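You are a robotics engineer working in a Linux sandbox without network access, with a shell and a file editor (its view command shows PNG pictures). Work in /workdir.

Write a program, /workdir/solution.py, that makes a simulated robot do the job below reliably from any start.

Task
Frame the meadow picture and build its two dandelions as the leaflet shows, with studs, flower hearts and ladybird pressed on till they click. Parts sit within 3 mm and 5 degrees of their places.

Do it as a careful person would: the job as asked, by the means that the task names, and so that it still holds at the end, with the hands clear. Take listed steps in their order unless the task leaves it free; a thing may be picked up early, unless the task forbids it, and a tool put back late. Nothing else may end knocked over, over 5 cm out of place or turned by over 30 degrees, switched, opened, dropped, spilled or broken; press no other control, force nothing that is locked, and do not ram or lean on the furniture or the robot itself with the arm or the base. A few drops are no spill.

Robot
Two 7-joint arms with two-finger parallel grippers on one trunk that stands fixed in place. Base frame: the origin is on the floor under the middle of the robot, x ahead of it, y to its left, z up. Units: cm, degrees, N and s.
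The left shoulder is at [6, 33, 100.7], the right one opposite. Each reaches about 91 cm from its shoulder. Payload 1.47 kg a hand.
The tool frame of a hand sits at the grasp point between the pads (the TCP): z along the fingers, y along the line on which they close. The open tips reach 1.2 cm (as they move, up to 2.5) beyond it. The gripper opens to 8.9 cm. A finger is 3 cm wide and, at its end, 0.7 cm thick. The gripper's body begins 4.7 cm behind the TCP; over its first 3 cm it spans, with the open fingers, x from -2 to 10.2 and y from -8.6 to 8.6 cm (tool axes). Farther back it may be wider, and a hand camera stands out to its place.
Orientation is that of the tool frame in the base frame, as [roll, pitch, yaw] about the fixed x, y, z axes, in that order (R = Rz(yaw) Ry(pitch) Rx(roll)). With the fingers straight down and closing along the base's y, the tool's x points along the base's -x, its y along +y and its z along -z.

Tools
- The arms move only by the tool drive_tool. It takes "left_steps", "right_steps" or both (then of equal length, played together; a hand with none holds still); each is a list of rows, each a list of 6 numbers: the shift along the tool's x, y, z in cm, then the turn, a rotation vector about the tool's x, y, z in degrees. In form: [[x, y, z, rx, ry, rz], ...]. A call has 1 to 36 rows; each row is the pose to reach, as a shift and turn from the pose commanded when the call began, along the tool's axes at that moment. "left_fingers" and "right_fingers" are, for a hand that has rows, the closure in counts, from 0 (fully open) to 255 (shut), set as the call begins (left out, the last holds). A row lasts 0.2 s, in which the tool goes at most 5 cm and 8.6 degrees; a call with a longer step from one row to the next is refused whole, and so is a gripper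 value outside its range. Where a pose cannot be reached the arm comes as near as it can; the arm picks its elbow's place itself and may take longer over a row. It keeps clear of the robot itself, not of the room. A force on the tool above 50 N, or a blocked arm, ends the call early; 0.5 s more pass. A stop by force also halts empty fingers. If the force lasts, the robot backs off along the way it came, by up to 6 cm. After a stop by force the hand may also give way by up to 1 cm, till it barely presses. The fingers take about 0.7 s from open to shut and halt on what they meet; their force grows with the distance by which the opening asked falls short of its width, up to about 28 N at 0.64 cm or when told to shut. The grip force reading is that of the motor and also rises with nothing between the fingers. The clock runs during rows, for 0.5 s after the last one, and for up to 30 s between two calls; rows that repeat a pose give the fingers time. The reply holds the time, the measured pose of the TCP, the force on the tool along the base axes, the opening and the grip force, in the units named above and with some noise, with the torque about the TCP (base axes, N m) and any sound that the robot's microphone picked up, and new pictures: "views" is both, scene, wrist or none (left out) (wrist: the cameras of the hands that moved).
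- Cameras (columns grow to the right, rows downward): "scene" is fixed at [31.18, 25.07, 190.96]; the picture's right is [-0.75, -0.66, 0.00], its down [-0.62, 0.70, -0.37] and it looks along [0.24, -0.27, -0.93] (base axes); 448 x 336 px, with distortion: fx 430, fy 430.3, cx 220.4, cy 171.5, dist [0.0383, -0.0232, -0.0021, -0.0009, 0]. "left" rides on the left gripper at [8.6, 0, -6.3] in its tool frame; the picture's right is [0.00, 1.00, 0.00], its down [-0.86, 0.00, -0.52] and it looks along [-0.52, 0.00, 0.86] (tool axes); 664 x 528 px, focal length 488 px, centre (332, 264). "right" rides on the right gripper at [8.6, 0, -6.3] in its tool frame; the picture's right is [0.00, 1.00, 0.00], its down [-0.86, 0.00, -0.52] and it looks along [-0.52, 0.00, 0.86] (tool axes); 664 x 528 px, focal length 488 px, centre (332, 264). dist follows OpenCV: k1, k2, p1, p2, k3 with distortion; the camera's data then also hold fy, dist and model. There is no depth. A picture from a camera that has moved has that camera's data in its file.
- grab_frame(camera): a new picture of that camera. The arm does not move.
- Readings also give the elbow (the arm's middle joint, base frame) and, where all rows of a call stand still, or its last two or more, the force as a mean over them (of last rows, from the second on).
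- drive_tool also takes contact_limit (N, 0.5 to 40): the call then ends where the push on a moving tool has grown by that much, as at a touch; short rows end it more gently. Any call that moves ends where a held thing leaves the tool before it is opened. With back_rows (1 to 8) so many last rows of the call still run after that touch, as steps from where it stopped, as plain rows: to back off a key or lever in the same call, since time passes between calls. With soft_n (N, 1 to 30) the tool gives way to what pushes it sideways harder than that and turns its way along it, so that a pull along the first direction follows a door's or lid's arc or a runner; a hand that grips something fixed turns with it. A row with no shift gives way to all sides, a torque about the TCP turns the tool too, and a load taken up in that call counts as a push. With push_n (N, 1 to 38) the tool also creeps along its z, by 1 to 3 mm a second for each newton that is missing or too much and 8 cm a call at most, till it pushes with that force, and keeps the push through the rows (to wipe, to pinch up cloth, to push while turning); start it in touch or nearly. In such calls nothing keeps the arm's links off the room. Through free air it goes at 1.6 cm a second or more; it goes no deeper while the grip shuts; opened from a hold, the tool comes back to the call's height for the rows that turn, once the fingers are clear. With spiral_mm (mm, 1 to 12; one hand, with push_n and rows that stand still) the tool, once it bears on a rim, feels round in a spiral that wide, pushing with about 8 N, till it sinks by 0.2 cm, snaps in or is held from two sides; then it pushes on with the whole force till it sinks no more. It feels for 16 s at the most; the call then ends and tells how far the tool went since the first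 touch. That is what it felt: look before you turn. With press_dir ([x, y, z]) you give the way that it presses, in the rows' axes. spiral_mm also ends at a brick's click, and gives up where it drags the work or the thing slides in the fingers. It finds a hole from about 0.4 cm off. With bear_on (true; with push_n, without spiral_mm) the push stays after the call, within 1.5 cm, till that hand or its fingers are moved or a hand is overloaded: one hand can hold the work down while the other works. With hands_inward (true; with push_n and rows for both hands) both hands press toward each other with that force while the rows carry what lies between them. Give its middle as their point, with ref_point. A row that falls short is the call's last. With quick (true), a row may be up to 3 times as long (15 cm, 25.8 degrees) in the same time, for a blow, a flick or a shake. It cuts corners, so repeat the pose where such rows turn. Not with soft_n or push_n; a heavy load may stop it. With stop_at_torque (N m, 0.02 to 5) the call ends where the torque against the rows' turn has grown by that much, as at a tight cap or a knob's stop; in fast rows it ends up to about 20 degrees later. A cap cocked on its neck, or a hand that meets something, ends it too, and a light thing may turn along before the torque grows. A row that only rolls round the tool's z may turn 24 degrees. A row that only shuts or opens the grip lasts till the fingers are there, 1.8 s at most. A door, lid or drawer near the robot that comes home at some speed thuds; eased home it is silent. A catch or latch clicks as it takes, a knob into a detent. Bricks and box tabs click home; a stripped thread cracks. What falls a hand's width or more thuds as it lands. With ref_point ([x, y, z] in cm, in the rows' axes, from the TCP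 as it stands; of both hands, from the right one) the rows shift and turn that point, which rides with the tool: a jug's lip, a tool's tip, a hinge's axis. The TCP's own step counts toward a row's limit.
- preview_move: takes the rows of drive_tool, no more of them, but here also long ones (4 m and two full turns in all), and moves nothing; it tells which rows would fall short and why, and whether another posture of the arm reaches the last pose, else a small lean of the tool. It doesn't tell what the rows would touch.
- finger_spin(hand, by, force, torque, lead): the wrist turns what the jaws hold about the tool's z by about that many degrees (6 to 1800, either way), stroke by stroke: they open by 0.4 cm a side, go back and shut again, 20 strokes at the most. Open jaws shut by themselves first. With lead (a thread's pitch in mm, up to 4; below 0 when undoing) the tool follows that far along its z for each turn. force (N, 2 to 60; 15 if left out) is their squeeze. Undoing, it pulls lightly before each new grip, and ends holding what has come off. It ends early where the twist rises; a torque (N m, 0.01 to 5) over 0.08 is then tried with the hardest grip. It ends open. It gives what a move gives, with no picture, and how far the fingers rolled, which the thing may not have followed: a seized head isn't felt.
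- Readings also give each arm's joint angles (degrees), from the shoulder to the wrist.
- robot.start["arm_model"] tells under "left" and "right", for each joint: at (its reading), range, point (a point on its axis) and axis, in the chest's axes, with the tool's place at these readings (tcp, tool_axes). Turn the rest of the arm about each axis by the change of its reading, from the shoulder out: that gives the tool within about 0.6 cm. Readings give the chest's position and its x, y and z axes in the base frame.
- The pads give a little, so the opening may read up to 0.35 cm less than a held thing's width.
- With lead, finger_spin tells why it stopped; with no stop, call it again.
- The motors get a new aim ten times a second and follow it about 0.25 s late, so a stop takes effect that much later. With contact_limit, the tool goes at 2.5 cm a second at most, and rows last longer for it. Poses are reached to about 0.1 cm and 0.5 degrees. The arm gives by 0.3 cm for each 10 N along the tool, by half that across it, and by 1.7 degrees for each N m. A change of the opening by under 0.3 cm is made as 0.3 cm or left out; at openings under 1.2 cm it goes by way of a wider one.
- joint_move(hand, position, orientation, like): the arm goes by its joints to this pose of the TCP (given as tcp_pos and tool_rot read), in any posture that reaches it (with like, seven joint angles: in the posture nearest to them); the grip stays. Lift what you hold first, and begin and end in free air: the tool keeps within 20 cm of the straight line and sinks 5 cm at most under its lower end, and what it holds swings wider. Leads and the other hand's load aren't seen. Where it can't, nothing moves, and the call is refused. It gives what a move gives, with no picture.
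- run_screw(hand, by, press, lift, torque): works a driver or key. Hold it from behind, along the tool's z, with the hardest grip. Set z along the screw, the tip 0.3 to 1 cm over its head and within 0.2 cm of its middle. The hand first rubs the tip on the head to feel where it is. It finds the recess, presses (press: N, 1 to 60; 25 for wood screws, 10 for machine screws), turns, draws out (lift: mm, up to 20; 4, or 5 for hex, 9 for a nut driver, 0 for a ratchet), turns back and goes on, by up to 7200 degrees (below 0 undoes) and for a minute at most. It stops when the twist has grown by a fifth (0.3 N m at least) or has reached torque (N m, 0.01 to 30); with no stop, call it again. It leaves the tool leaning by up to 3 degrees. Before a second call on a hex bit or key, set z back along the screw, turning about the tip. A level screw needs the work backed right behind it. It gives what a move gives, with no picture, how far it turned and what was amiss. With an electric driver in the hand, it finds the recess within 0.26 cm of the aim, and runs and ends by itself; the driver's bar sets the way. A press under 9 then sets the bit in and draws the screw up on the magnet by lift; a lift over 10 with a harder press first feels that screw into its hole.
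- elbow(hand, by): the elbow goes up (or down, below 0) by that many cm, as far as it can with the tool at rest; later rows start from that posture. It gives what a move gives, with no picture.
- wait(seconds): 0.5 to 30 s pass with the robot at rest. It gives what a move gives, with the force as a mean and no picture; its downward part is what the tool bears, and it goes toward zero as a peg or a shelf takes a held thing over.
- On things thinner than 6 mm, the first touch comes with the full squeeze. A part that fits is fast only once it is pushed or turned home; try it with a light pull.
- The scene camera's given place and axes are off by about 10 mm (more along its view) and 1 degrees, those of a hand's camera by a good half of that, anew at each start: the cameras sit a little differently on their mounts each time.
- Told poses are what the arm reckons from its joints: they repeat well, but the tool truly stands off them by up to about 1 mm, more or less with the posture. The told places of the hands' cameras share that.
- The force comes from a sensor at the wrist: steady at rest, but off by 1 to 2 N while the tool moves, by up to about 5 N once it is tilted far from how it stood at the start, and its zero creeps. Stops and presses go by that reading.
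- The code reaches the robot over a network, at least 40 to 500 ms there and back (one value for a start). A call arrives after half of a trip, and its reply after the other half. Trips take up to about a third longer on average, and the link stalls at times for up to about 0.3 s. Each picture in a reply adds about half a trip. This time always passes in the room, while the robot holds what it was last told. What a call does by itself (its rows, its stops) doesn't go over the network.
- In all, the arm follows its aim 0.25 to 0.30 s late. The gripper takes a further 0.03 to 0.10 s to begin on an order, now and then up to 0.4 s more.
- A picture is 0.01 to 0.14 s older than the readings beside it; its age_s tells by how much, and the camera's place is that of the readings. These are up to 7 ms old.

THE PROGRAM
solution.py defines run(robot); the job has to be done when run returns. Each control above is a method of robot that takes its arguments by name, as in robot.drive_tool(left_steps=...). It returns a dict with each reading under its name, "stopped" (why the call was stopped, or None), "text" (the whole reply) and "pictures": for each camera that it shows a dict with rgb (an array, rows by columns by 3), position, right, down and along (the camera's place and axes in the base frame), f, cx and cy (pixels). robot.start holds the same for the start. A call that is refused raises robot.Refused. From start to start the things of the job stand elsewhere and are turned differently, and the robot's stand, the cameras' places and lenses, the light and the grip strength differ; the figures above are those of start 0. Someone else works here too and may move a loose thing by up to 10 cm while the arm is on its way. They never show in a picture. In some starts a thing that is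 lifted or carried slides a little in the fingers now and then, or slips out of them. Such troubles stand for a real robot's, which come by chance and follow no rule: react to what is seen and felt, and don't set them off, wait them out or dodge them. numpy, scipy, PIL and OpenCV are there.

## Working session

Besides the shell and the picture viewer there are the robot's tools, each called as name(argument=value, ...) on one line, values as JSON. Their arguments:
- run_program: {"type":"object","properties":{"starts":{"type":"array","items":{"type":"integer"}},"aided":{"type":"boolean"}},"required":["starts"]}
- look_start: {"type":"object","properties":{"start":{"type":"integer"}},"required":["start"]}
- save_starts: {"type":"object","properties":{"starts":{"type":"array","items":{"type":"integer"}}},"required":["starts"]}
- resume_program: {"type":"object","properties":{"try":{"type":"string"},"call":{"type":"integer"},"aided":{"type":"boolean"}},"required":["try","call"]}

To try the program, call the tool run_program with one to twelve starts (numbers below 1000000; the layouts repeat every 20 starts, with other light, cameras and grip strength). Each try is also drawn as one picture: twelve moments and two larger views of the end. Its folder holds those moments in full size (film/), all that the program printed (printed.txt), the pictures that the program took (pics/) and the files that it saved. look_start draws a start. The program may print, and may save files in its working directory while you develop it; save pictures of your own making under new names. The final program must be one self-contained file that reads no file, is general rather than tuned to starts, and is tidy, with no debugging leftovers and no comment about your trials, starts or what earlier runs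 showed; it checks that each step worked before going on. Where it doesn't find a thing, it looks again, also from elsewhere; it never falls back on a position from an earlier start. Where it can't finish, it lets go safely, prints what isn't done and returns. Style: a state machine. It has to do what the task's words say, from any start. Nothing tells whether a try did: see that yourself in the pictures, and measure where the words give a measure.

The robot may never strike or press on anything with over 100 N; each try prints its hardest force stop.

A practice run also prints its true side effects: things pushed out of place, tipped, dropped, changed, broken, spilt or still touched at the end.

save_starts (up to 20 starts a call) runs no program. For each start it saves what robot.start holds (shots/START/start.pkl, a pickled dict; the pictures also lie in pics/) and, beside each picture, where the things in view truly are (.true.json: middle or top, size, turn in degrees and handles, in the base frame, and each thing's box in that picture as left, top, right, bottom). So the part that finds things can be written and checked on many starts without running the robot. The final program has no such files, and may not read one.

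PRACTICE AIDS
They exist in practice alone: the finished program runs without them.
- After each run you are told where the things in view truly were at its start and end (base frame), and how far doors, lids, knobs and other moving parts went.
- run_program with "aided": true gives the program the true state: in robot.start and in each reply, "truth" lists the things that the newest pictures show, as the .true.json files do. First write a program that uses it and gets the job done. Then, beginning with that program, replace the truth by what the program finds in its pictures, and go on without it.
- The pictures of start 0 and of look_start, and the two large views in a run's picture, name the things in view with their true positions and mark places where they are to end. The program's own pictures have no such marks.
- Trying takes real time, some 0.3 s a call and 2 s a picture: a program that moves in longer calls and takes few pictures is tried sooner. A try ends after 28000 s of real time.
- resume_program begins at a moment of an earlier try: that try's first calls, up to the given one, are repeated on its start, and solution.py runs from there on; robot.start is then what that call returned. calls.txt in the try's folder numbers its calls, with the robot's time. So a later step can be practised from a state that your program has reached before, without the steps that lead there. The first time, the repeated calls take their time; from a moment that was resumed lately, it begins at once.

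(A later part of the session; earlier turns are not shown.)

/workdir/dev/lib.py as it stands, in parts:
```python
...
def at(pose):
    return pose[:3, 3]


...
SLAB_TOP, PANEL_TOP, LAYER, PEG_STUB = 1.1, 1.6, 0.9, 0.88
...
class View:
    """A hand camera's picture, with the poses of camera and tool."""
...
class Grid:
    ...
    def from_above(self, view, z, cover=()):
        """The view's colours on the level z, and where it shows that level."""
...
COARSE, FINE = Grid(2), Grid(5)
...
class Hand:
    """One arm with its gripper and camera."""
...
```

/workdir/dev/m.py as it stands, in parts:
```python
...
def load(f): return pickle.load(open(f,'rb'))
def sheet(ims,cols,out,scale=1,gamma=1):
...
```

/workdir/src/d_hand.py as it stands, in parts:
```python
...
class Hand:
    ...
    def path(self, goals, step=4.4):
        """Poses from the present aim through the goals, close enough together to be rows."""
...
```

```bash
cd /workdir; ls -la . src dev runs | head -100; wc -l src/*.py dev/*.py
```

```text
.:
total 64
drwxr-xr-x  9 agent agent  4096 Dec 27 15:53 .
drwxr-xr-x 22 root  root   4096 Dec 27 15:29 ..
drwxr-xr-x  2 agent agent  4096 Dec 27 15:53 dev
drwxr-xr-x  2 agent agent  4096 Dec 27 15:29 pics
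drwxr-xr-x  9 agent agent  4096 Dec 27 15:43 runs
drwxr-xr-x 22 agent agent  4096 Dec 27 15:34 shots
-rw-r--r--  1 agent agent 28398 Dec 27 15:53 solution.py
drwxr-xr-x  2 agent agent  4096 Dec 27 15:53 src
drwxr-xr-x  3 agent agent  4096 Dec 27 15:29 start0
drwxr-xr-x  2 agent agent  4096 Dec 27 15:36 v

dev:
total 76
drwxr-xr-x 2 agent agent  4096 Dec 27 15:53 .
drwxr-xr-x 9 agent agent  4096 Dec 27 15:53 ..
-rw-r--r-- 1 agent agent  1148 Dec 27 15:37 b1.py
-rw-r--r-- 1 agent agent  1687 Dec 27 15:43 base.py
-rw-r--r-- 1 agent agent  4110 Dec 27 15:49 core0.py
-rw-r--r-- 1 agent agent  3363 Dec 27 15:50 geo.pkl
-rw-r--r-- 1 agent agent  3856 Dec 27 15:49 geo.py
-rw-r--r-- 1 agent agent 25793 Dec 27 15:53 lib.py
-rw-r--r-- 1 agent agent   593 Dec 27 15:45 m.py
-rw-r--r-- 1 agent agent  2605 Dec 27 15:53 survey_run.py
-rw-r--r-- 1 agent agent   469 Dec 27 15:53 t1.py
-rw-r--r-- 1 agent agent   917 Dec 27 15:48 tri.py

runs:
total 36
drwxr-xr-x 9 agent agent 4096 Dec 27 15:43 .
drwxr-xr-x 9 agent agent 4096 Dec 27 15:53 ..
drwxr-xr-x 4 agent agent 4096 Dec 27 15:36 002_start0
drwxr-xr-x 4 agent agent 4096 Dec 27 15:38 003_start0
drwxr-xr-x 4 agent agent 4096 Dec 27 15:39 004_start0
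drwxr-xr-x 4 agent agent 4096 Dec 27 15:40 005_start0
drwxr-xr-x 4 agent agent 4096 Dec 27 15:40 006_start0
drwxr-xr-x 4 agent agent 4096 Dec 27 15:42 007_start0
drwxr-xr-x 4 agent agent 4096 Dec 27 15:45 008_start0

src:
total 44
drwxr-xr-x 2 agent agent  4096 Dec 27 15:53 .
drwxr-xr-x 9 agent agent  4096 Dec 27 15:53 ..
-rw-r--r-- 1 agent agent  4636 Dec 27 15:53 a_geometry.py
-rw-r--r-- 1 agent agent   791 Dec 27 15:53 b_kit.py
-rw-r--r-- 1 agent agent 14271 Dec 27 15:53 c_view.py
-rw-r--r-- 1 agent agent  6095 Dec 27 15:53 d_hand.py
  141 src/a_geometry.py
   19 src/b_kit.py
  281 src/c_view.py
  139 src/d_hand.py
   20 dev/b1.py
   30 dev/base.py
   68 dev/core0.py
   52 dev/geo.py
  580 dev/lib.py
   10 dev/m.py
   39 dev/survey_run.py
    9 dev/t1.py
   14 dev/tri.py
 1402 total
```

```bash
cd /workdir; cat src/a_geometry.py src/b_kit.py src/c_view.py
```

```text
"""Frame the meadow picture and build its two dandelions (units: cm, degrees, N).

Each hand calibrates its camera on the picture board and maps the table. Then every
part is found, picked, measured in the fingers together with its peg, set on and checked.
"""
from dataclasses import dataclass, field
from itertools import product

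import cv2
import numpy as np
from numpy.linalg import inv, norm
from scipy.ndimage import gaussian_filter1d
from scipy.spatial import ConvexHull
from scipy.spatial.transform import Rotation


# ---------------------------------------------------------------- geometry

X, Y, Z = np.eye(3)
FINGERS_DOWN = np.diag([-1.0, 1.0, -1.0, 1.0])


def frame(place=(0, 0, 0), turn=(0, 0, 0)):
    """A pose from a place and a rotation vector."""
    pose = np.eye(4)
    pose[:3, :3] = Rotation.from_rotvec(turn, degrees=True).as_matrix()
    pose[:3, 3] = place
    return pose


def flat(place, yaw=0.0):
    return frame(place, Z * yaw)


def apply(pose, points):
    return np.asarray(points, float) @ pose[:3, :3].T + pose[:3, 3]


def at(pose):
    return pose[:3, 3]


def shifted(pose, by):
    return frame(by) @ pose


def placed(pose, place):
    return shifted(pose, np.asarray(place) - at(pose))


def turn_of(pose):
    return Rotation.from_matrix(pose[:3, :3]).as_rotvec(degrees=True)


def bearing(vector):
    return np.degrees(np.arctan2(vector[1], vector[0]))


def wrap(angle, period=360.0):
    return (angle + period / 2) % period - period / 2


def lean_of(pose):
    """The shortest turn that takes the vertical to the pose's z axis."""
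    axis = np.cross(Z, pose[:3, 2])
    angle = np.degrees(np.arctan2(norm(axis), pose[2, 2]))
    return angle * (axis / norm(axis) if norm(axis) > 1e-9 else Y)


def yaw_of(pose):
    return bearing((frame(turn=-lean_of(pose)) @ pose)[:2, 0])


def tool_pose(place, yaw, lean=(0, 0, 0)):
    """Fingers down, the camera looking toward yaw; then the whole hand leant."""
    return frame(place, lean) @ flat((0, 0, 0), yaw) @ FINGERS_DOWN


def circle(radius, z, middle=(0, 0), corners=32):
    angle = np.linspace(0, 2 * np.pi, corners + 1)
    return np.c_[middle[0] + radius * np.cos(angle), middle[1] + radius * np.sin(angle),
                 np.full(corners + 1, z)]


class Solid:
    """A convex body that knows its outline and what it hides."""

    def __init__(self, points):
        self.points = points = np.asarray(points, float)
        hull = ConvexHull(points)
        self.planes = np.unique(hull.equations.round(4), axis=0)
        self.middle = (points.min(0) + points.max(0)) / 2
        self.radius = norm(points - self.middle, axis=1).max()
        face, corner = np.divmod(np.arange(hull.simplices.size), 3)
        other = hull.neighbors[face, corner]
        bend = np.sum(hull.equations[face, :3] * hull.equations[other, :3], axis=1)
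        keep = (face < other) & (bend < 1 - 1e-6)
        face, corner, other = face[keep], corner[keep], other[keep]
        self.ends = np.stack([points[hull.simplices[face, (corner + k) % 3]] for k in (1, 2)], 1)
        self.faces = np.stack([hull.equations[face], hull.equations[other]], 1)
        self.sharp = bend[keep] < 0.1

    def edges(self, eye):
        front = self.faces @ np.r_[eye, 1] > 0
        return self.ends[(front[:, 0] != front[:, 1]) | (self.sharp & front[:, 0])]

    def hides(self, points, eye, grow):
        ray = eye - points
        ray /= norm(ray, axis=1)[:, None]
        near = norm(np.cross(self.middle - points, ray), axis=1) < self.radius + 2 * abs(grow)
        height = points[near] @ self.planes[:, :3].T + self.planes[:, 3] - grow
        rate = ray[near] @ self.planes[:, :3].T + 1e-12
        enters = np.where(rate < 0, -height / rate, -np.inf).max(1, initial=0.05)
        leaves = np.where(rate > 0, -height / rate, np.inf).min(1, initial=np.inf)
        near[near] = enters < leaves
        return near


def box(x, y, z):
    return Solid(list(product(x, y, z)))


def turned(profile, middle=(0, 0), corners=32):
    return Solid(np.vstack([circle(r, z, middle, corners)[:-1] for r, z in profile]))


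@dataclass
class Shape:
    """Solids, and marks: lines drawn on their upper side."""
    solids: list
    marks: list = field(default_factory=list)
    outlined: bool = True

    def edges(self, eye):
        found = [solid.edges(eye) for solid in self.solids if self.outlined]
        found += [np.stack([m[:-1], m[1:]], 1) for m in self.marks if eye[2] > m[0, 2]]
        return np.vstack(found) if found else np.zeros((0, 2, 3))

    def cover(self, pose, grow=-0.01):
        return [(solid, pose, grow) for solid in self.solids]


# ---------------------------------------------------------------- the kit

SLAB_TOP, PANEL_TOP, LAYER, PEG_STUB = 1.1, 1.6, 0.9, 0.88
CORNERS = [(-8.7, -11.7), (8.7, -11.7), (-8.7, 11.7), (8.7, 11.7)]
LEFT_FLOWER, RIGHT_FLOWER, LADYBIRD_PEG = (2.2, 5.2), (3.0, -3.0), (-3.6, -7.0)


def peg(middle, foot, seat):
    top = seat + PEG_STUB
    return turned([(0.29, foot), (0.29, top - 0.17), (0.18, top)], middle, 16)


BOARD = Shape([box((-9.97, 9.97), (-12.97, 12.97), (0, SLAB_TOP)),
               box((-7.18, 7.18), (-10.18, 10.18), (SLAB_TOP, PANEL_TOP)),
               peg(LADYBIRD_PEG, PANEL_TOP, PANEL_TOP)]
              + [peg(m, SLAB_TOP, SLAB_TOP + 2 * LAYER) for m in CORNERS]
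              + [peg(m, PANEL_TOP, PANEL_TOP + 3 * LAYER) for m in (LEFT_FLOWER, RIGHT_FLOWER)])


# ---------------------------------------------------------------- pictures

class View:
    """A hand camera's picture, with the poses of camera and tool."""

    def __init__(self, hand, picture):
        self.hand, self.width = hand, hand.width
        self.rgb = np.asarray(picture["rgb"], np.uint8)
        self.size = np.array(self.rgb.shape[1::-1])
        self.focal, self.centre = picture["f"], np.array([picture["cx"], picture["cy"]])
        self.told = camera_pose(picture)
        self.tool = self.told @ inv(hand.mount)

    @property
    def pose(self):
        return self.told @ self.hand.camera_error

    def project(self, points):
        seen = apply(inv(self.pose), points)
        return seen[..., :2] / np.maximum(seen[..., 2:], 0.1) * self.focal + self.centre

    def inside(self, pixels, border=4):
        return ((pixels > border) & (pixels < self.size - 1 - border)).all(-1)

    def colours(self, pixels, image=None):
        pixels = pixels.astype(np.float32)
        return cv2.remap(self.rgb.astype(np.float32) if image is None else image, pixels[..., 0],
                         pixels[..., 1], cv2.INTER_LINEAR, borderMode=cv2.BORDER_REPLICATE)

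    def fingers(self):
        return finger_shape(self.width).cover(self.tool, 0.12 + self.hand.doubt)

    def shows(self, points, cover):
        """Which points are in the picture and behind neither the fingers nor the cover."""
        seen = self.inside(self.project(points))
        for solid, pose, grow in self.fingers() + cover:
            back = inv(pose)
            seen[seen] = ~solid.hides(apply(back, points[seen]), apply(back, at(self.pose)), grow)
        return seen

    def contour(self, shape, pose, cover, count=500):
        """Points on the visible edges of a shape, and the edges' normals in the picture."""
        ends = apply(pose, shape.edges(apply(inv(pose), at(self.pose))))
        ends = ends[(apply(inv(self.pose), ends)[..., 2] > 1).any(1)]
        along = np.diff(self.project(ends), axis=1)[:, 0]
        length = np.clip(norm(along, axis=1), 1e-6, 1200)
        run = np.r_[0, np.cumsum(length)]
        spacing = np.clip(run[-1] / count, 1.5, 6)
        stops = np.arange(spacing / 2, run[-1], spacing)
        edge = np.searchsorted(run, stops) - 1
        share = ((stops - run[edge]) / length[edge])[:, None]
        points = ends[edge, 0] * (1 - share) + ends[edge, 1] * share
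        step = ends[edge, 1] - ends[edge, 0]
        along = self.project(points + 1e-3 * step) - self.project(points)
        normals = along[:, ::-1] * (-1, 1) / (norm(along, axis=1)[:, None] + 1e-12)
        seen = self.shows(points, shape.cover(pose) + cover)
        return points[seen], normals[seen]

    def flow(self, points, twists, origin):
        """How the points' pixels move for one unit of each twist (shift, turn) about origin."""
        spin = np.radians(twists[:, 3:])
        moves = twists[:, None, :3] + np.cross(spin[:, None], points - origin)
        return (self.project(points + 1e-3 * moves) - self.project(points)) * 1e3

    def edge_field(self, blur):
        """The structure tensor of the colour gradient, relative to the local brightness."""
        image = cv2.GaussianBlur(self.rgb.astype(np.float32), None, blur)
        level = cv2.GaussianBlur(image, None, 4) + 14
        dv, du = [g * blur / level for g in np.gradient(image, axis=(0, 1))]
        return np.stack([du * du, du * dv, dv * dv], -1).sum(2)

    def nearest_edges(self, pixels, normals, reach):
        """The offset along each normal to the likeliest edge, and whether there is one."""
        if not len(pixels):
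            return np.zeros(0), np.zeros(0, bool)
        offsets = np.arange(-reach - 3, reach + 3.01, 0.5)
        line = pixels[:, None] + offsets[:, None] * normals[:, None]
        aside = (normals[:, ::-1] * (1, -1))[:, None]
        image = self.rgb.astype(np.float32)
        profile = np.mean([self.colours(line + k * aside, image) for k in (-1.5, 0, 1.5)], axis=0)
        slope = 2 * gaussian_filter1d(profile, 1.8, axis=1, order=1)
        strength = norm(slope / (profile.mean(1, keepdims=True) + 14), axis=2)
        before, here, after = strength[:, 5:-7], strength[:, 6:-6], strength[:, 7:-5]
        peak = (here >= before) & (here > after) & (here > 0.025)
        best = (peak * np.sqrt(here) * np.exp(-(offsets[6:-6] / reach) ** 2)).argmax(1)
        before, here, after, peak = (a[np.arange(len(best)), best]
                                     for a in (before, here, after, peak))
        between = 0.25 * (before - after) / np.minimum(before - 2 * here + after, -1e-9)
        return np.where(peak, offsets[6:-6][best] + between, 0), peak


def camera_pose(picture):
    axes = np.c_[picture["right"], picture["down"], picture["along"]]
    return frame(picture["position"], Rotation.from_matrix(axes).as_rotvec(degrees=True))


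def freedoms(shifts=(), turns=()):
    """Twists, each as long as the doubt along it."""
    return np.array([np.r_[s, 0, 0, 0] for s in shifts] + [np.r_[0, 0, 0, t] for t in turns])


def twisted(pose, twist, origin):
    return frame(origin + twist[:3], twist[3:]) @ frame(-origin) @ pose


def search(view, shape, pose, free, cover):
    """Coarse fit: the pose within the freedoms whose contour lies best on the picture's edges."""
    points, normals = view.contour(shape, pose, cover)
    if len(points) < 8:
        return pose
    every = len(points) // 300 + 1
    points, (nu, nv) = points[::every], normals[::every].T
    pixels, flow = view.project(points), view.flow(points, free, at(pose))
    chance = np.random.default_rng(0)
    parents = np.zeros((1, len(free)))
    for spread, blur, count in ((1.1, 3, 2500), (0.35, 3, 1200), (0.15, 1.5, 1200), (0.05, 1.5, 600)):
        tensor = view.edge_field(blur)
        trials = np.vstack([parents, parents[chance.integers(len(parents), size=count)]
                            + spread * chance.normal(size=(count, len(free)))])
        u, v = np.moveaxis(np.rint(pixels + np.tensordot(trials, flow, 1)).astype(int)
                           .clip(0, view.size - 1), -1, 0)
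        uu, uv, vv = np.moveaxis(tensor[v, u], -1, 0)
        across = np.maximum(uu * nu * nu + 2 * uv * nu * nv + vv * nv * nv, 0)
        strength = np.maximum(np.sqrt(across) - np.sqrt(np.maximum(uu + vv - across, 0)), 0)
        score = (strength / (strength + 0.08)).mean(1) - 0.004 * (trials ** 2).sum(1)
        parents = trials[np.argsort(-score)[:12]]
    return twisted(pose, parents[0] @ free, at(pose))


def edge_rows(view, shape, pose, cover, reach):
    """The contour's points, normals, offsets to the picture's edges and robust weights."""
    points, normals = view.contour(shape, pose, cover)
    offsets, found = view.nearest_edges(view.project(points), normals, reach)
    return points, normals, offsets, found / (1 + (2.5 * offsets / reach) ** 2) ** 2


def refine(view, shape, pose, free, cover, reaches=(5, 3, 2, 2), expected=None):
    """Fine fit. Gives the pose and the share of its contour that lies on edges."""
    expected = pose if expected is None else expected
    origin = at(expected)
    change = pose @ inv(expected)
    amounts = np.r_[apply(change, origin) - origin, turn_of(change)] @ np.linalg.pinv(free)
    for reach in reaches:
        points, normals, offsets, weights = edge_rows(view, shape, pose, cover, reach)
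        if len(points) < 8:
            return pose, 0.0
        rates = np.sum(view.flow(points, free, at(pose)) * normals, axis=2)
        weights = weights * 8 / np.sqrt(len(points)) / reach ** 2 * 4
        amounts += np.linalg.solve(rates * weights @ rates.T + np.eye(len(free)),
                                   rates @ (weights * offsets) - amounts)
        pose = twisted(expected, amounts @ free, origin)
    return pose, float(np.mean((weights > 0) & (np.abs(offsets) < 1.3)))


def fit(view, shape, pose, free, cover, reaches=(5, 3, 2, 2)):
    return refine(view, shape, search(view, shape, pose, free, cover), free, cover, reaches, pose)


def calibrate(hand, views, board, table_known):
    """Fits the hand camera's mounting and the board's pose to all views at once."""
    ways = freedoms([X, Y, Z * (0.001 if table_known else 3)], [Z])
    doubt = np.array([0.6, 0.6, 1.3, 0.7, 0.7, 0.7])
    loose = freedoms([X * 0.9, Y * 0.9, Z * 0.9], [Z * 0.7])
    matches = [refine(v, BOARD, search(v, BOARD, board, loose, []), freedoms(np.eye(3), np.eye(3)),
                      [], (6, 4, 3, 2)) for v in views]
    good = [(v, inv(v.pose) @ pose) for v, (pose, support) in zip(views, matches) if support > 0.55]
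    sights = []
    for view, seen in good:
        pose = view.pose @ seen
        points, normals, offsets, weights = edge_rows(view, BOARD, pose, [], 2)
        sights.append((view, apply(inv(pose), points), normals,
                       np.sum(view.project(points) * normals, axis=1) + offsets, weights))
    for _ in range(6):
        error = np.r_[at(hand.camera_error), turn_of(hand.camera_error)]
        stiffness = np.r_[1 / doubt ** 2, np.ones(4)]
        matrix, vector = np.diag(stiffness), -stiffness * np.r_[error, np.zeros(4)]
        for view, points, normals, lines, weights in sights:
            points = apply(board, points)
            axes = view.pose[:3, :3].T
            flow = np.vstack([-view.flow(points, freedoms(axes, axes), at(view.pose)),
                              view.flow(points, ways, at(board))])
            rates = np.sum(flow * normals, axis=2)
            matrix += rates * weights @ rates.T
            vector += rates @ (weights * (lines - np.sum(view.project(points) * normals, axis=1)))
        step = np.linalg.solve(matrix, vector)
        hand.camera_error = hand.camera_error @ frame(step[:3], step[3:6])
        board = twisted(board, step[6:] @ ways, at(board))
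    misses = [np.average(np.abs(lines - np.sum(view.project(apply(board, points)) * normals, 1)),
                         weights=weights) for view, points, normals, lines, weights in sights]
    return board, misses


# ---------------------------------------------------------------- maps

class Grid:
    """The table's plane as an array: rows along x, columns along y."""
    CORNER, SPAN = np.array([20.0, -85.0]), (96, 160)

    def __init__(self, per_cm):
        self.per_cm = per_cm
        self.shape = tuple(int(s * per_cm) for s in self.SPAN)
        self.xy = self.place(np.moveaxis(np.indices(self.shape), 0, -1))

    def place(self, cells):
        return self.CORNER + np.asarray(cells) / self.per_cm

    def cells(self, points):
        cells = np.rint((np.asarray(points)[..., :2] - self.CORNER) * self.per_cm).astype(int)
        return cells.clip(0, np.array(self.shape) - 1)

    def read(self, array, points):
        cells = self.cells(points)
        return array[cells[..., 0], cells[..., 1]]

    def stamp(self, points):
        """The cells under the points' convex hull."""
        mask = np.zeros(self.shape, np.uint8)
        outline = cv2.convexHull(np.ascontiguousarray(self.cells(points)[:, ::-1], np.int32))
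        return cv2.fillConvexPoly(mask, outline, 1) > 0

    def disc(self, radius):
        reach = int(round(radius * self.per_cm))
        return (np.hypot(*np.indices((2 * reach + 1,) * 2) - reach) <= reach + 0.3).astype(np.uint8)

    def from_above(self, view, z, cover=()):
        """The view's colours on the level z, and where it shows that level."""
        pixels = view.project(np.dstack([self.xy, np.full(self.shape, z)]))
        clear = np.ones(view.rgb.shape[:2], np.uint8)
        for solid, pose, _ in view.fingers() + list(cover):
            outline = view.project(apply(pose, solid.points)).clip(-5000, 5000)
            cv2.fillConvexPoly(clear, cv2.convexHull(outline.astype(np.int32)), 0)
        clear = cv2.erode(clear, np.ones((3, 3)), iterations=int(5 + 50 * view.hand.doubt))
        smooth = cv2.GaussianBlur(view.rgb.astype(np.float32), None, 1.0)
        seen = view.inside(pixels, 2) & (view.colours(pixels, clear.astype(np.float32)) > 0.5)
        return view.colours(pixels, smooth), seen


COARSE, FINE = Grid(2), Grid(5)


def mean_under(values, seen, kernel, least):
    """The mean of the seen values under a kernel, NaN where too little of it is seen."""
    kernel = kernel.astype(np.float32) / kernel.sum()
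    seen = seen.astype(np.float32)
    share = cv2.filter2D(seen, -1, kernel, borderType=cv2.BORDER_CONSTANT)
    total = cv2.filter2D(values.astype(np.float32) * seen, -1, kernel, borderType=cv2.BORDER_CONSTANT)
    return np.where(share > least, total / np.maximum(share, least), np.nan)


def oblong(grid, half, yaw, size):
    """A kernel: the oblong with these half sides, turned by yaw, in a square of half side size."""
    reach = int(size * grid.per_cm)
    x, y = (np.indices((2 * reach + 1,) * 2) - reach) / grid.per_cm
    c, s = np.cos(np.radians(yaw)), np.sin(np.radians(yaw))
    return (np.abs(x * c + y * s) <= half[0]) & (np.abs(y * c - x * s) <= half[1])


def find_board(view, levels, cover_at=lambda pose: []):
    """The board's pose by its warm-coloured border, checked on its edges; or None."""
    best = (0.25, None)
    for z in levels:
        colours, seen = COARSE.from_above(view, z + PANEL_TOP)
        if seen.sum() < 1000:
            continue
        warmth = (colours[..., 0] - colours[..., 2]) / np.median(colours[seen][:, 1])
        warm = np.clip((warmth - 0.1) / 0.25, 0, 1)
        for yaw in range(-36, 37, 4):
            outer, edge, window, core = (oblong(COARSE, (10 + d, 13 + d), yaw, 19)
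                                         for d in (1.6, 0, -2.7, -4.3))
            score = np.nan_to_num(mean_under(warm, seen, edge & ~window, 0.6) - np.maximum(
                mean_under(warm, seen, outer & ~edge, 0.5), mean_under(warm, seen, window & ~core, 0.6)))
            cell = np.unravel_index(score.argmax(), score.shape)
            if score[cell] > best[0]:
                best = (score[cell], flat(np.r_[COARSE.place(cell), z], yaw))
    if best[1] is None:
        return None
    free = freedoms([X * 0.5, Y * 0.5, Z * (1.2 if len(levels) > 1 else 0.1)], [Z * 2])
    pose, support = fit(view, BOARD, best[1], free, cover_at(best[1]), (8, 5, 3, 3))
    return pose if support > 0.4 else None
```

```bash
cd /workdir; cat src/d_hand.py dev/survey_run.py dev/t1.py dev/m.py
```

```text
# ---------------------------------------------------------------- hands

FULL_OPENING, ARM_LENGTH, HAND_LENGTH, WRIST_OFFSET = 8.9, 62.4, 24.65, 7.6


class Trouble(Exception):
    """A step did not go as it should."""


class Stopped(Trouble):
    """The robot ended a move early."""


def tip_reach(width):
    """How far the fingertips stand beyond the TCP at this opening."""
    return np.sqrt(5.5 ** 2 - (width / 2 - 0.893) ** 2) - 3.004


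def finger_boxes(width):
    """Pad, bracket and knuckle of both fingers as ranges along the tool's x, y and z."""
    tip = tip_reach(width)
    sizes = ((1.5, 0, 0.72, 0, 4.0), (0.95, 0.72, 1.45, 0.65, 4.0), (1.6, 0, 4.2, 3.8, 8.0))
    return [((-x, x), (side * (width / 2 + y0), side * (width / 2 + y1)), (tip - z1, tip - z0))
            for x, y0, y1, z0, z1 in sizes for side in (1, -1)]


def finger_shape(width):
    return Shape([box(*ranges) for ranges in finger_boxes(width)])


class Hand:
    """One arm with its gripper and camera."""

    def __init__(self, robot, name):
        self.robot, self.name = robot, name
        self.side = 1 if name == "left" else -1
        start = robot.start
        model = start["arm_model"][name]
        self.shoulder = np.add(start["chest position"], model["point"][0])
        self.read(start)
        self.pose[:3, :3] = Rotation.from_matrix(np.transpose(model["tool_axes"])).as_matrix()
        self.aim = self.pose
        self.mount = inv(self.pose) @ camera_pose(start["pictures"][name])
        self.camera_error = np.eye(4)
        self.doubt = 0.8
        self.table = None

    def read(self, reply):
        turn = Rotation.from_euler("xyz", reply[self.name + "_tool_rot"], degrees=True)
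        self.pose = frame(reply[self.name + "_tcp_pos"], turn.as_rotvec(degrees=True))
        self.width = reply[self.name + "_width"]
        self.force = np.array(reply[self.name + "_ft_force"])
        self.roll_joint = reply[self.name + "_joint angles"][6]
        self.elbow = np.array(reply[self.name + "_elbow"])

    def outward(self, place):
        return bearing(np.asarray(place)[:2] - self.shoulder[:2])

    def wind(self, pose):
        """The hand's yaw from the outward direction; the last joint can't pass 0 or 360."""
        return (yaw_of(pose @ FINGERS_DOWN) - self.outward(at(pose))) % 360

    def spare(self, pose):
        """By how many cm the pose is within reach; negative if it is not."""
        if not 22 <= self.wind(pose) <= 338:
            return -100.0
        arm = at(pose) - HAND_LENGTH * pose[:3, 2] - self.shoulder
        along = arm @ pose[:3, 2]
        stretch = np.hypot(along, norm(arm - along * pose[:3, 2]) - WRIST_OFFSET)
        return min(ARM_LENGTH - stretch, stretch - 22)

    def path(self, goals, step=4.4):
        """Poses from the present aim through the goals, close enough together to be rows."""
        def split(pose, wind):
            return np.r_[at(pose), wind, lean_of(pose @ FINGERS_DOWN)]

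        wind = 180 - self.roll_joint
        last = split(self.aim, wind + wrap(self.wind(self.aim) - wind))
        poses = []
        for goal in goals:
            new = split(goal, self.wind(goal))
            if abs(wrap(new[3] - last[3])) < 5:
                new[3] = last[3] + wrap(new[3] - last[3])
            yaws = [s[3] + self.outward(s[:3]) for s in (last, new)]
            turn = abs(yaws[1] - yaws[0]) + norm(new[4:] - last[4:])
            count = int(np.ceil(max(norm(new[:3] - last[:3]) / step, turn / 8, 1e-3)))
            for share in np.arange(1, count + 1) / count:
                state = last + share * (new - last)
                poses.append(tool_pose(state[:3], yaws[0] + share * (yaws[1] - yaws[0]), state[4:]))
            last = new
        return poses

    def call(self, poses, opening=None, **options):
        """One call of drive_tool through these poses."""
        steps = [inv(self.aim) @ pose for pose in poses]
        options[self.name + "_steps"] = [np.r_[at(s), turn_of(s)].round(4).tolist() for s in steps]
        if opening is not None:
            counts = np.clip(round(255 * (1 - opening / FULL_OPENING)), 0, 255)
            options[self.name + "_fingers"] = int(counts)
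        reply = self.robot.drive_tool(**options)
        self.read(reply)
        astray = reply["stopped"] or norm(at(self.pose) - at(poses[-1])) > 0.8
        self.aim = self.pose if astray else poses[-1]
        return reply

    def move(self, *goals, opening=None, step=4.4, look=False):
        """Goes through the goals in free air; with look, gives the view from the last."""
        poses = self.path(goals, step)
        poses += poses[-1:] * (2 if look else 0)
        while poses:
            rows, poses = poses[:36], poses[36:]
            turns = [norm(turn_of(inv(self.aim) @ row)) > 165 for row in rows]
            if any(turns):
                rows, poses = rows[:turns.index(True)], rows[turns.index(True):] + poses
            reply = self.call(rows, opening, **({"views": "wrist"} if look and not poses else {}))
            if reply["stopped"] or norm(at(self.pose) - at(rows[-1])) > 2:
                raise Stopped(reply["stopped"] or "a pose was out of reach")
        return View(self, reply["pictures"][self.name]) if look else None

    def feel(self, goal, limit, step=0.4):
        """Goes straight toward the goal; tells whether it met something on the way."""
        return bool(self.call(self.path([goal], step)[:36], contact_limit=limit)["stopped"])

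    def grip(self, opening):
        self.call([self.aim] * 3, opening)

    def viewpoint(self, target, distance, wind):
        """A reachable pose from which the camera looks at the target, or None."""
        outward = self.outward(target)
        axis = flat((0, 0, 0), outward)[:3, 1]
        for lean in range(0, 50, 5):
            pose = tool_pose((0, 0, 0), outward + wind, -lean * axis)
            sight = apply(pose @ self.mount, np.array([0, -0.06, 1]) * distance)
            pose = shifted(pose, target - sight)
            if self.spare(pose) > 0.5:
                return pose
        return None

import pickle,time
def run(robot):
    H=[Hand(robot,'right'),Hand(robot,'left')]
    def park(h):
        wind=np.clip(h.wind(h.aim),40,320)
        p=np.array([32,h.side*36,104.]); h.move(placed(h.aim,np.r_[at(h.aim)[:2],104]),tool_pose(p,h.outward(p)+wind))
    board=None; rec={}
    for h in H:
        v=View(h,robot.start['pictures'][h.name]); t=time.time()
        b=find_board(v,np.arange(64,85,2.)); print(h.name,None if b is None else (at(b).round(2),round(yaw_of(b),2)),time.time()-t)
        if board is None: board=b
    park(H[1])
    for h in H:
        views=[]; area=[]
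        first=330 if h.roll_joint<0 else 30
        winds=[330,255,180,90] if first==330 else [30,105,180,270]
        for k,w in enumerate(winds):
            T=h.viewpoint(at(board),38,w)
            if T is None: print('none',w); continue
            views.append(h.move(T,look=True)); print(h.name,w,at(T).round(1),lean_of(T@FINGERS_DOWN).round(0),h.roll_joint,round(h.wind(h.pose)),h.elbow,(at(h.pose)-at(T)).round(2))
        t=time.time(); b,miss=calibrate(h,views,board,False); print('cal',at(b).round(2),yaw_of(b),np.round(miss,2),at(h.camera_error).round(2),turn_of(h.camera_error).round(2),time.time()-t)
        # touch
        spot=apply(b,[-5.5 if 0 else -8.7,h.side*5,SLAB_TOP])
        T=tool_pose(spot+Z*(tip_reach(0)+1.5),h.outward(spot)+winds[-1])
        print('spare',h.spare(T))
        h.move(shifted(T,Z*8),T,opening=0); m=h.feel(shifted(T,-Z*3),3); z=at(h.pose)[2]-tip_reach(0); print('touch',m,z,h.force)
        h.table=z-SLAB_TOP
        h.move(shifted(T,Z*12)); 
        dz=h.table-at(b)[2]
        h.camera_error=inv(views[0].told)@shifted(views[0].pose,Z*dz)
        b,miss=calibrate(h,views,placed(b,np.r_[at(b)[:2],h.table]),True); print('cal',at(b).round(2),yaw_of(b),np.round(miss,2),at(h.camera_error).round(2),turn_of(h.camera_error).round(2))
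        h.doubt=0; board=b
        for d,w in (((-17,4),winds[-1]+np.sign(winds[-1]-180)*60),((-14,31),winds[-1]+np.sign(winds[-1]-180)*60),((12,33),winds[-1]+np.sign(winds[-1]-180)*60)):
            T=h.viewpoint(at(b)+[d[0],d[1]*h.side,0],42,w)
            if T is None: print('none',d); continue
            area.append(h.move(T,opening=8.9,look=True)); print(h.name,d,w,at(T).round(1),lean_of(T@FINGERS_DOWN).round(0),h.roll_joint,round(h.wind(h.pose)),h.elbow,(at(h.pose)-at(T)).round(2))
        park(h); print('park',h.elbow)
        rec[h.name]=dict(err=h.camera_error,mount=h.mount,table=h.table,board=b,views=[dict(rgb=v.rgb,told=v.told,width=v.width,f=v.focal) for v in views+area])
    pickle.dump(rec,open('rec.pkl','wb'))
import sys; sys.path.insert(0,'dev')
from lib import *; import pickle,time
class R: pass
for i in range(20):
    r=R(); r.start=pickle.load(open(f'shots/{i}/start.pkl','rb')); o=[]
    for n in ('right','left'):
        h=Hand(r,n); t=time.time(); b=find_board(View(h,r.start['pictures'][n]),np.arange(64,85,2.))
        o.append((None if b is None else (at(b).round(1),round(yaw_of(b),1)),round(time.time()-t,1),round(h.wind(h.pose)),180-h.roll_joint))
    print(i,o)
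import pickle,cv2,numpy as np,sys
def load(f): return pickle.load(open(f,'rb'))
def sheet(ims,cols,out,scale=1,gamma=1):
    h=max(i.shape[0] for i in ims); w=max(i.shape[1] for i in ims)
    ims=[np.pad(i,((0,h-i.shape[0]),(0,w-i.shape[1]),(0,0))) for i in ims]
    while len(ims)%cols: ims.append(ims[0]*0)
    S=np.vstack([np.hstack(ims[k:k+cols]) for k in range(0,len(ims),cols)])
    if gamma!=1: S=(255*(S/255.)**gamma).astype(np.uint8)
    if scale!=1: S=cv2.resize(S,None,fx=scale,fy=scale,interpolation=cv2.INTER_AREA if scale<1 else cv2.INTER_CUBIC)
    cv2.imwrite(out,S[...,::-1])
```

```bash
cd /workdir; ls shots/0 shots/0/pics; cat > dev/sh1.py <<'E'
import sys; sys.path.insert(0,'dev')
from m import *
ims=[]
for i in (0,2,5,12):
    s=load(f'shots/{i}/start.pkl')
    for n in ('scene','left','right'):
        im=np.asarray(s['pictures'][n]['rgb'],np.uint8)
        if n=='scene': im=cv2.resize(im,(664,498))
        ims.append(im)
sheet(ims,3,'v/s1.png',0.8)
E
python3 dev/sh1.py; cat shots/0/pics/000_scene.true.json | head -c 1500
```

```text
shots/0:
pics
start.pkl

shots/0/pics:
000_left.json
000_left.png
000_left.true.json
000_right.json
000_right.png
000_right.true.json
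000_scene.json
000_scene.png
000_scene.true.json
{"time_s": 0.0, "things": [{"name": "long frame rail", "centre": [46.1, 1.5, 74.9], "size": [26.0, 2.6, 1.8], "yaw": -90.0, "tilt": 0, "foot_top_z": [74.0, 75.8], "box": [205, 201, 274, 276]}, {"name": "short frame rail", "centre": [78.2, -31.9, 74.9], "size": [20.0, 2.6, 1.8], "yaw": 98.0, "tilt": 0, "foot_top_z": [74.0, 75.8], "box": [211, 67, 253, 117]}, {"name": "long frame rail", "centre": [52.2, -1.7, 74.9], "size": [26.0, 2.6, 1.8], "yaw": -95.0, "tilt": 0, "foot_top_z": [74.0, 75.8], "box": [193, 182, 267, 249]}, {"name": "short frame rail", "centre": [59.9, -36.0, 74.9], "size": [20.0, 2.6, 1.8], "yaw": 91.0, "tilt": 0, "foot_top_z": [74.0, 75.8], "box": [263, 93, 310, 143]}, {"name": "calyx", "centre": [58.3, 29.6, 74.4], "size": [5.5, 5.5, 0.9], "yaw": -48.0, "tilt": 0, "foot_top_z": [74.0, 74.9], "box": [125, 275, 147, 296]}, {"name": "wide petal ring", "centre": [52.0, 21.1, 74.4], "size": [4.7, 4.7, 0.9], "yaw": -24.0, "tilt": 0, "foot_top_z": [74.0, 74.9], "box": [166, 268, 184, 286]}, {"name": "small petal ring", "centre": [69.1, 24.2, 74.4], "size": [3.3, 3.3, 0.9], "yaw": 82.0, "tilt": 0, "foot_top_z": [74.0, 74.9], "box": [116, 237, 129, 249]}, {"name": "calyx", "centre": [76.1, 34.0, 74.4], "size": [5.5, 5.5, 0.9], "yaw": 49.0, "tilt": 0, "foot_top_z": [74.0, 74.9], "box": [68, 243, 89, 263]}, {"name": "wide petal ring", "centre": [61.0, 20.1, 74.4], "size": [4.7, 4.7, 0.9], "yaw": -55.0, "tilt": 0, "foot_top_z": [74.0, 74.9], "box": [146, 244, 163, 261]},
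```

View /workdir/v/s1.png

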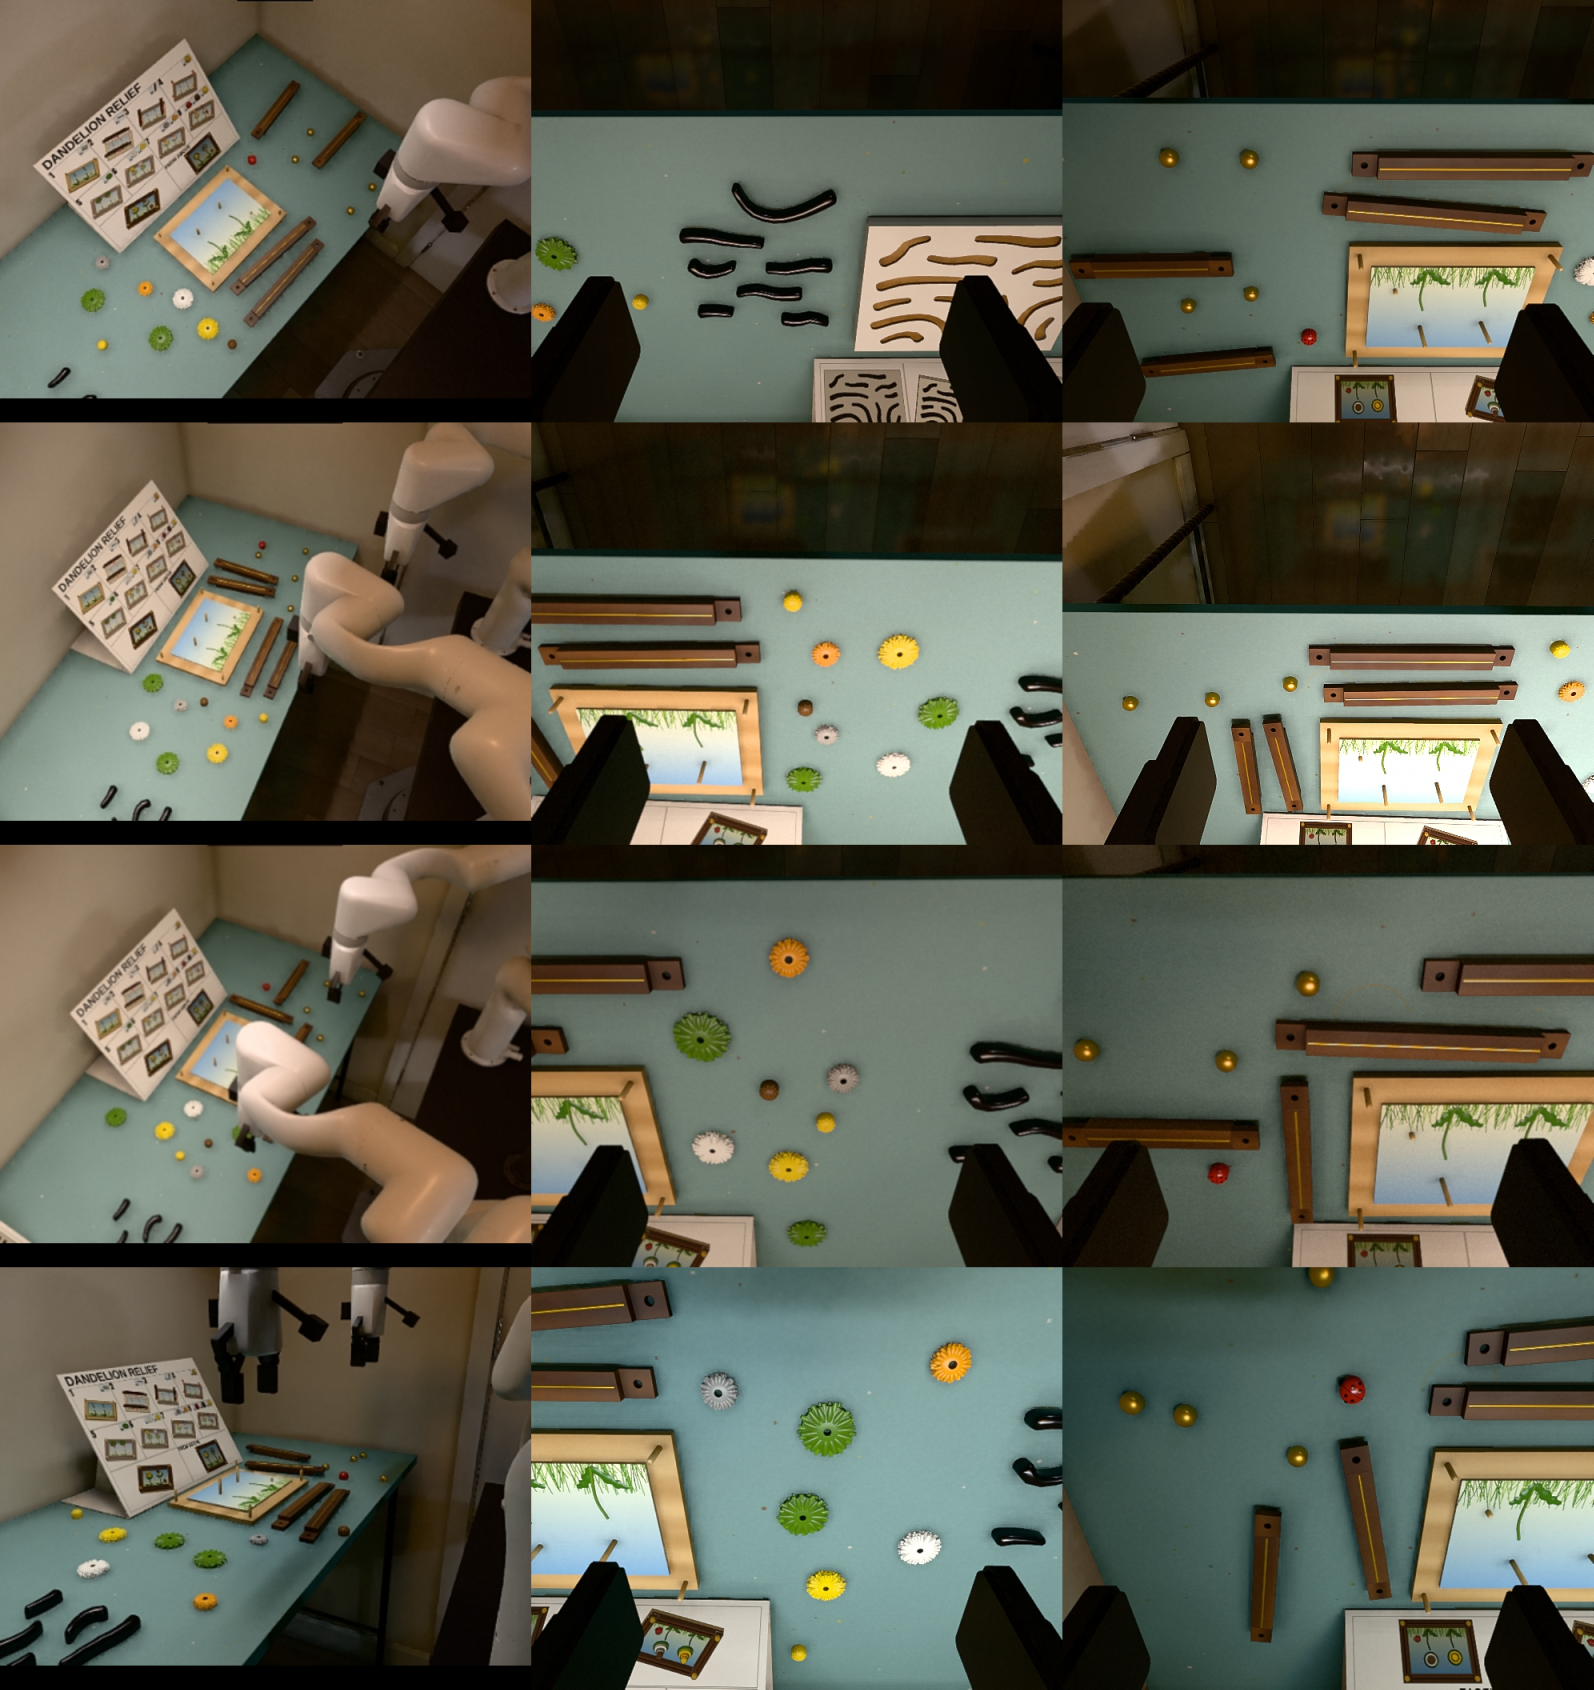

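```bash
cd /workdir; cat > dev/t2.py <<'E'
import sys; sys.path.insert(0,'dev')
from lib import *; import pickle,time
from m import sheet
class R: pass
ims=[]
for i in (0,2,5,12):
    r=R(); r.start=pickle.load(open(f'shots/{i}/start.pkl','rb'))
    h=Hand(r,'right'); v=View(h,r.start['pictures']['right'])
    print(h.mount.round(2), at(h.pose))
    colours, seen = COARSE.from_above(v, 74 + PANEL_TOP)
    warmth = (colours[..., 0] - colours[..., 2]) / np.median(colours[seen][:, 1])
    warm = np.clip((warmth - 0.1) / 0.25, 0, 1)
    ims.append((colours*seen[...,None]).astype(np.uint8)); ims.append(np.dstack([warm*seen*255]*3).astype(np.uint8))
sheet(ims,2,'v/s1.png',2)
E
python3 dev/t2.py
```

```text
[[-0.   -0.86 -0.52  8.53]
 [ 1.   -0.    0.    0.06]
 [-0.   -0.52  0.86 -6.29]
 [ 0.    0.    0.    1.  ]] [ 36.43 -14.32 108.42]
[[ 0.   -0.86 -0.52  8.6 ]
 [ 1.    0.    0.    0.08]
 [-0.   -0.52  0.86 -6.25]
 [ 0.    0.    0.    1.  ]] [ 36.43 -14.34 108.62]
[[-0.   -0.86 -0.52  8.7 ]
 [ 1.   -0.    0.    0.  ]
 [-0.   -0.52  0.86 -6.27]
 [ 0.    0.    0.    1.  ]] [ 44.19 -13.84  99.26]
[[ 0.   -0.86 -0.52  8.6 ]
 [ 1.   -0.    0.   -0.04]
 [-0.   -0.52  0.86 -6.29]
 [ 0.    0.    0.    1.  ]] [ 43.34 -36.69 101.74]
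```

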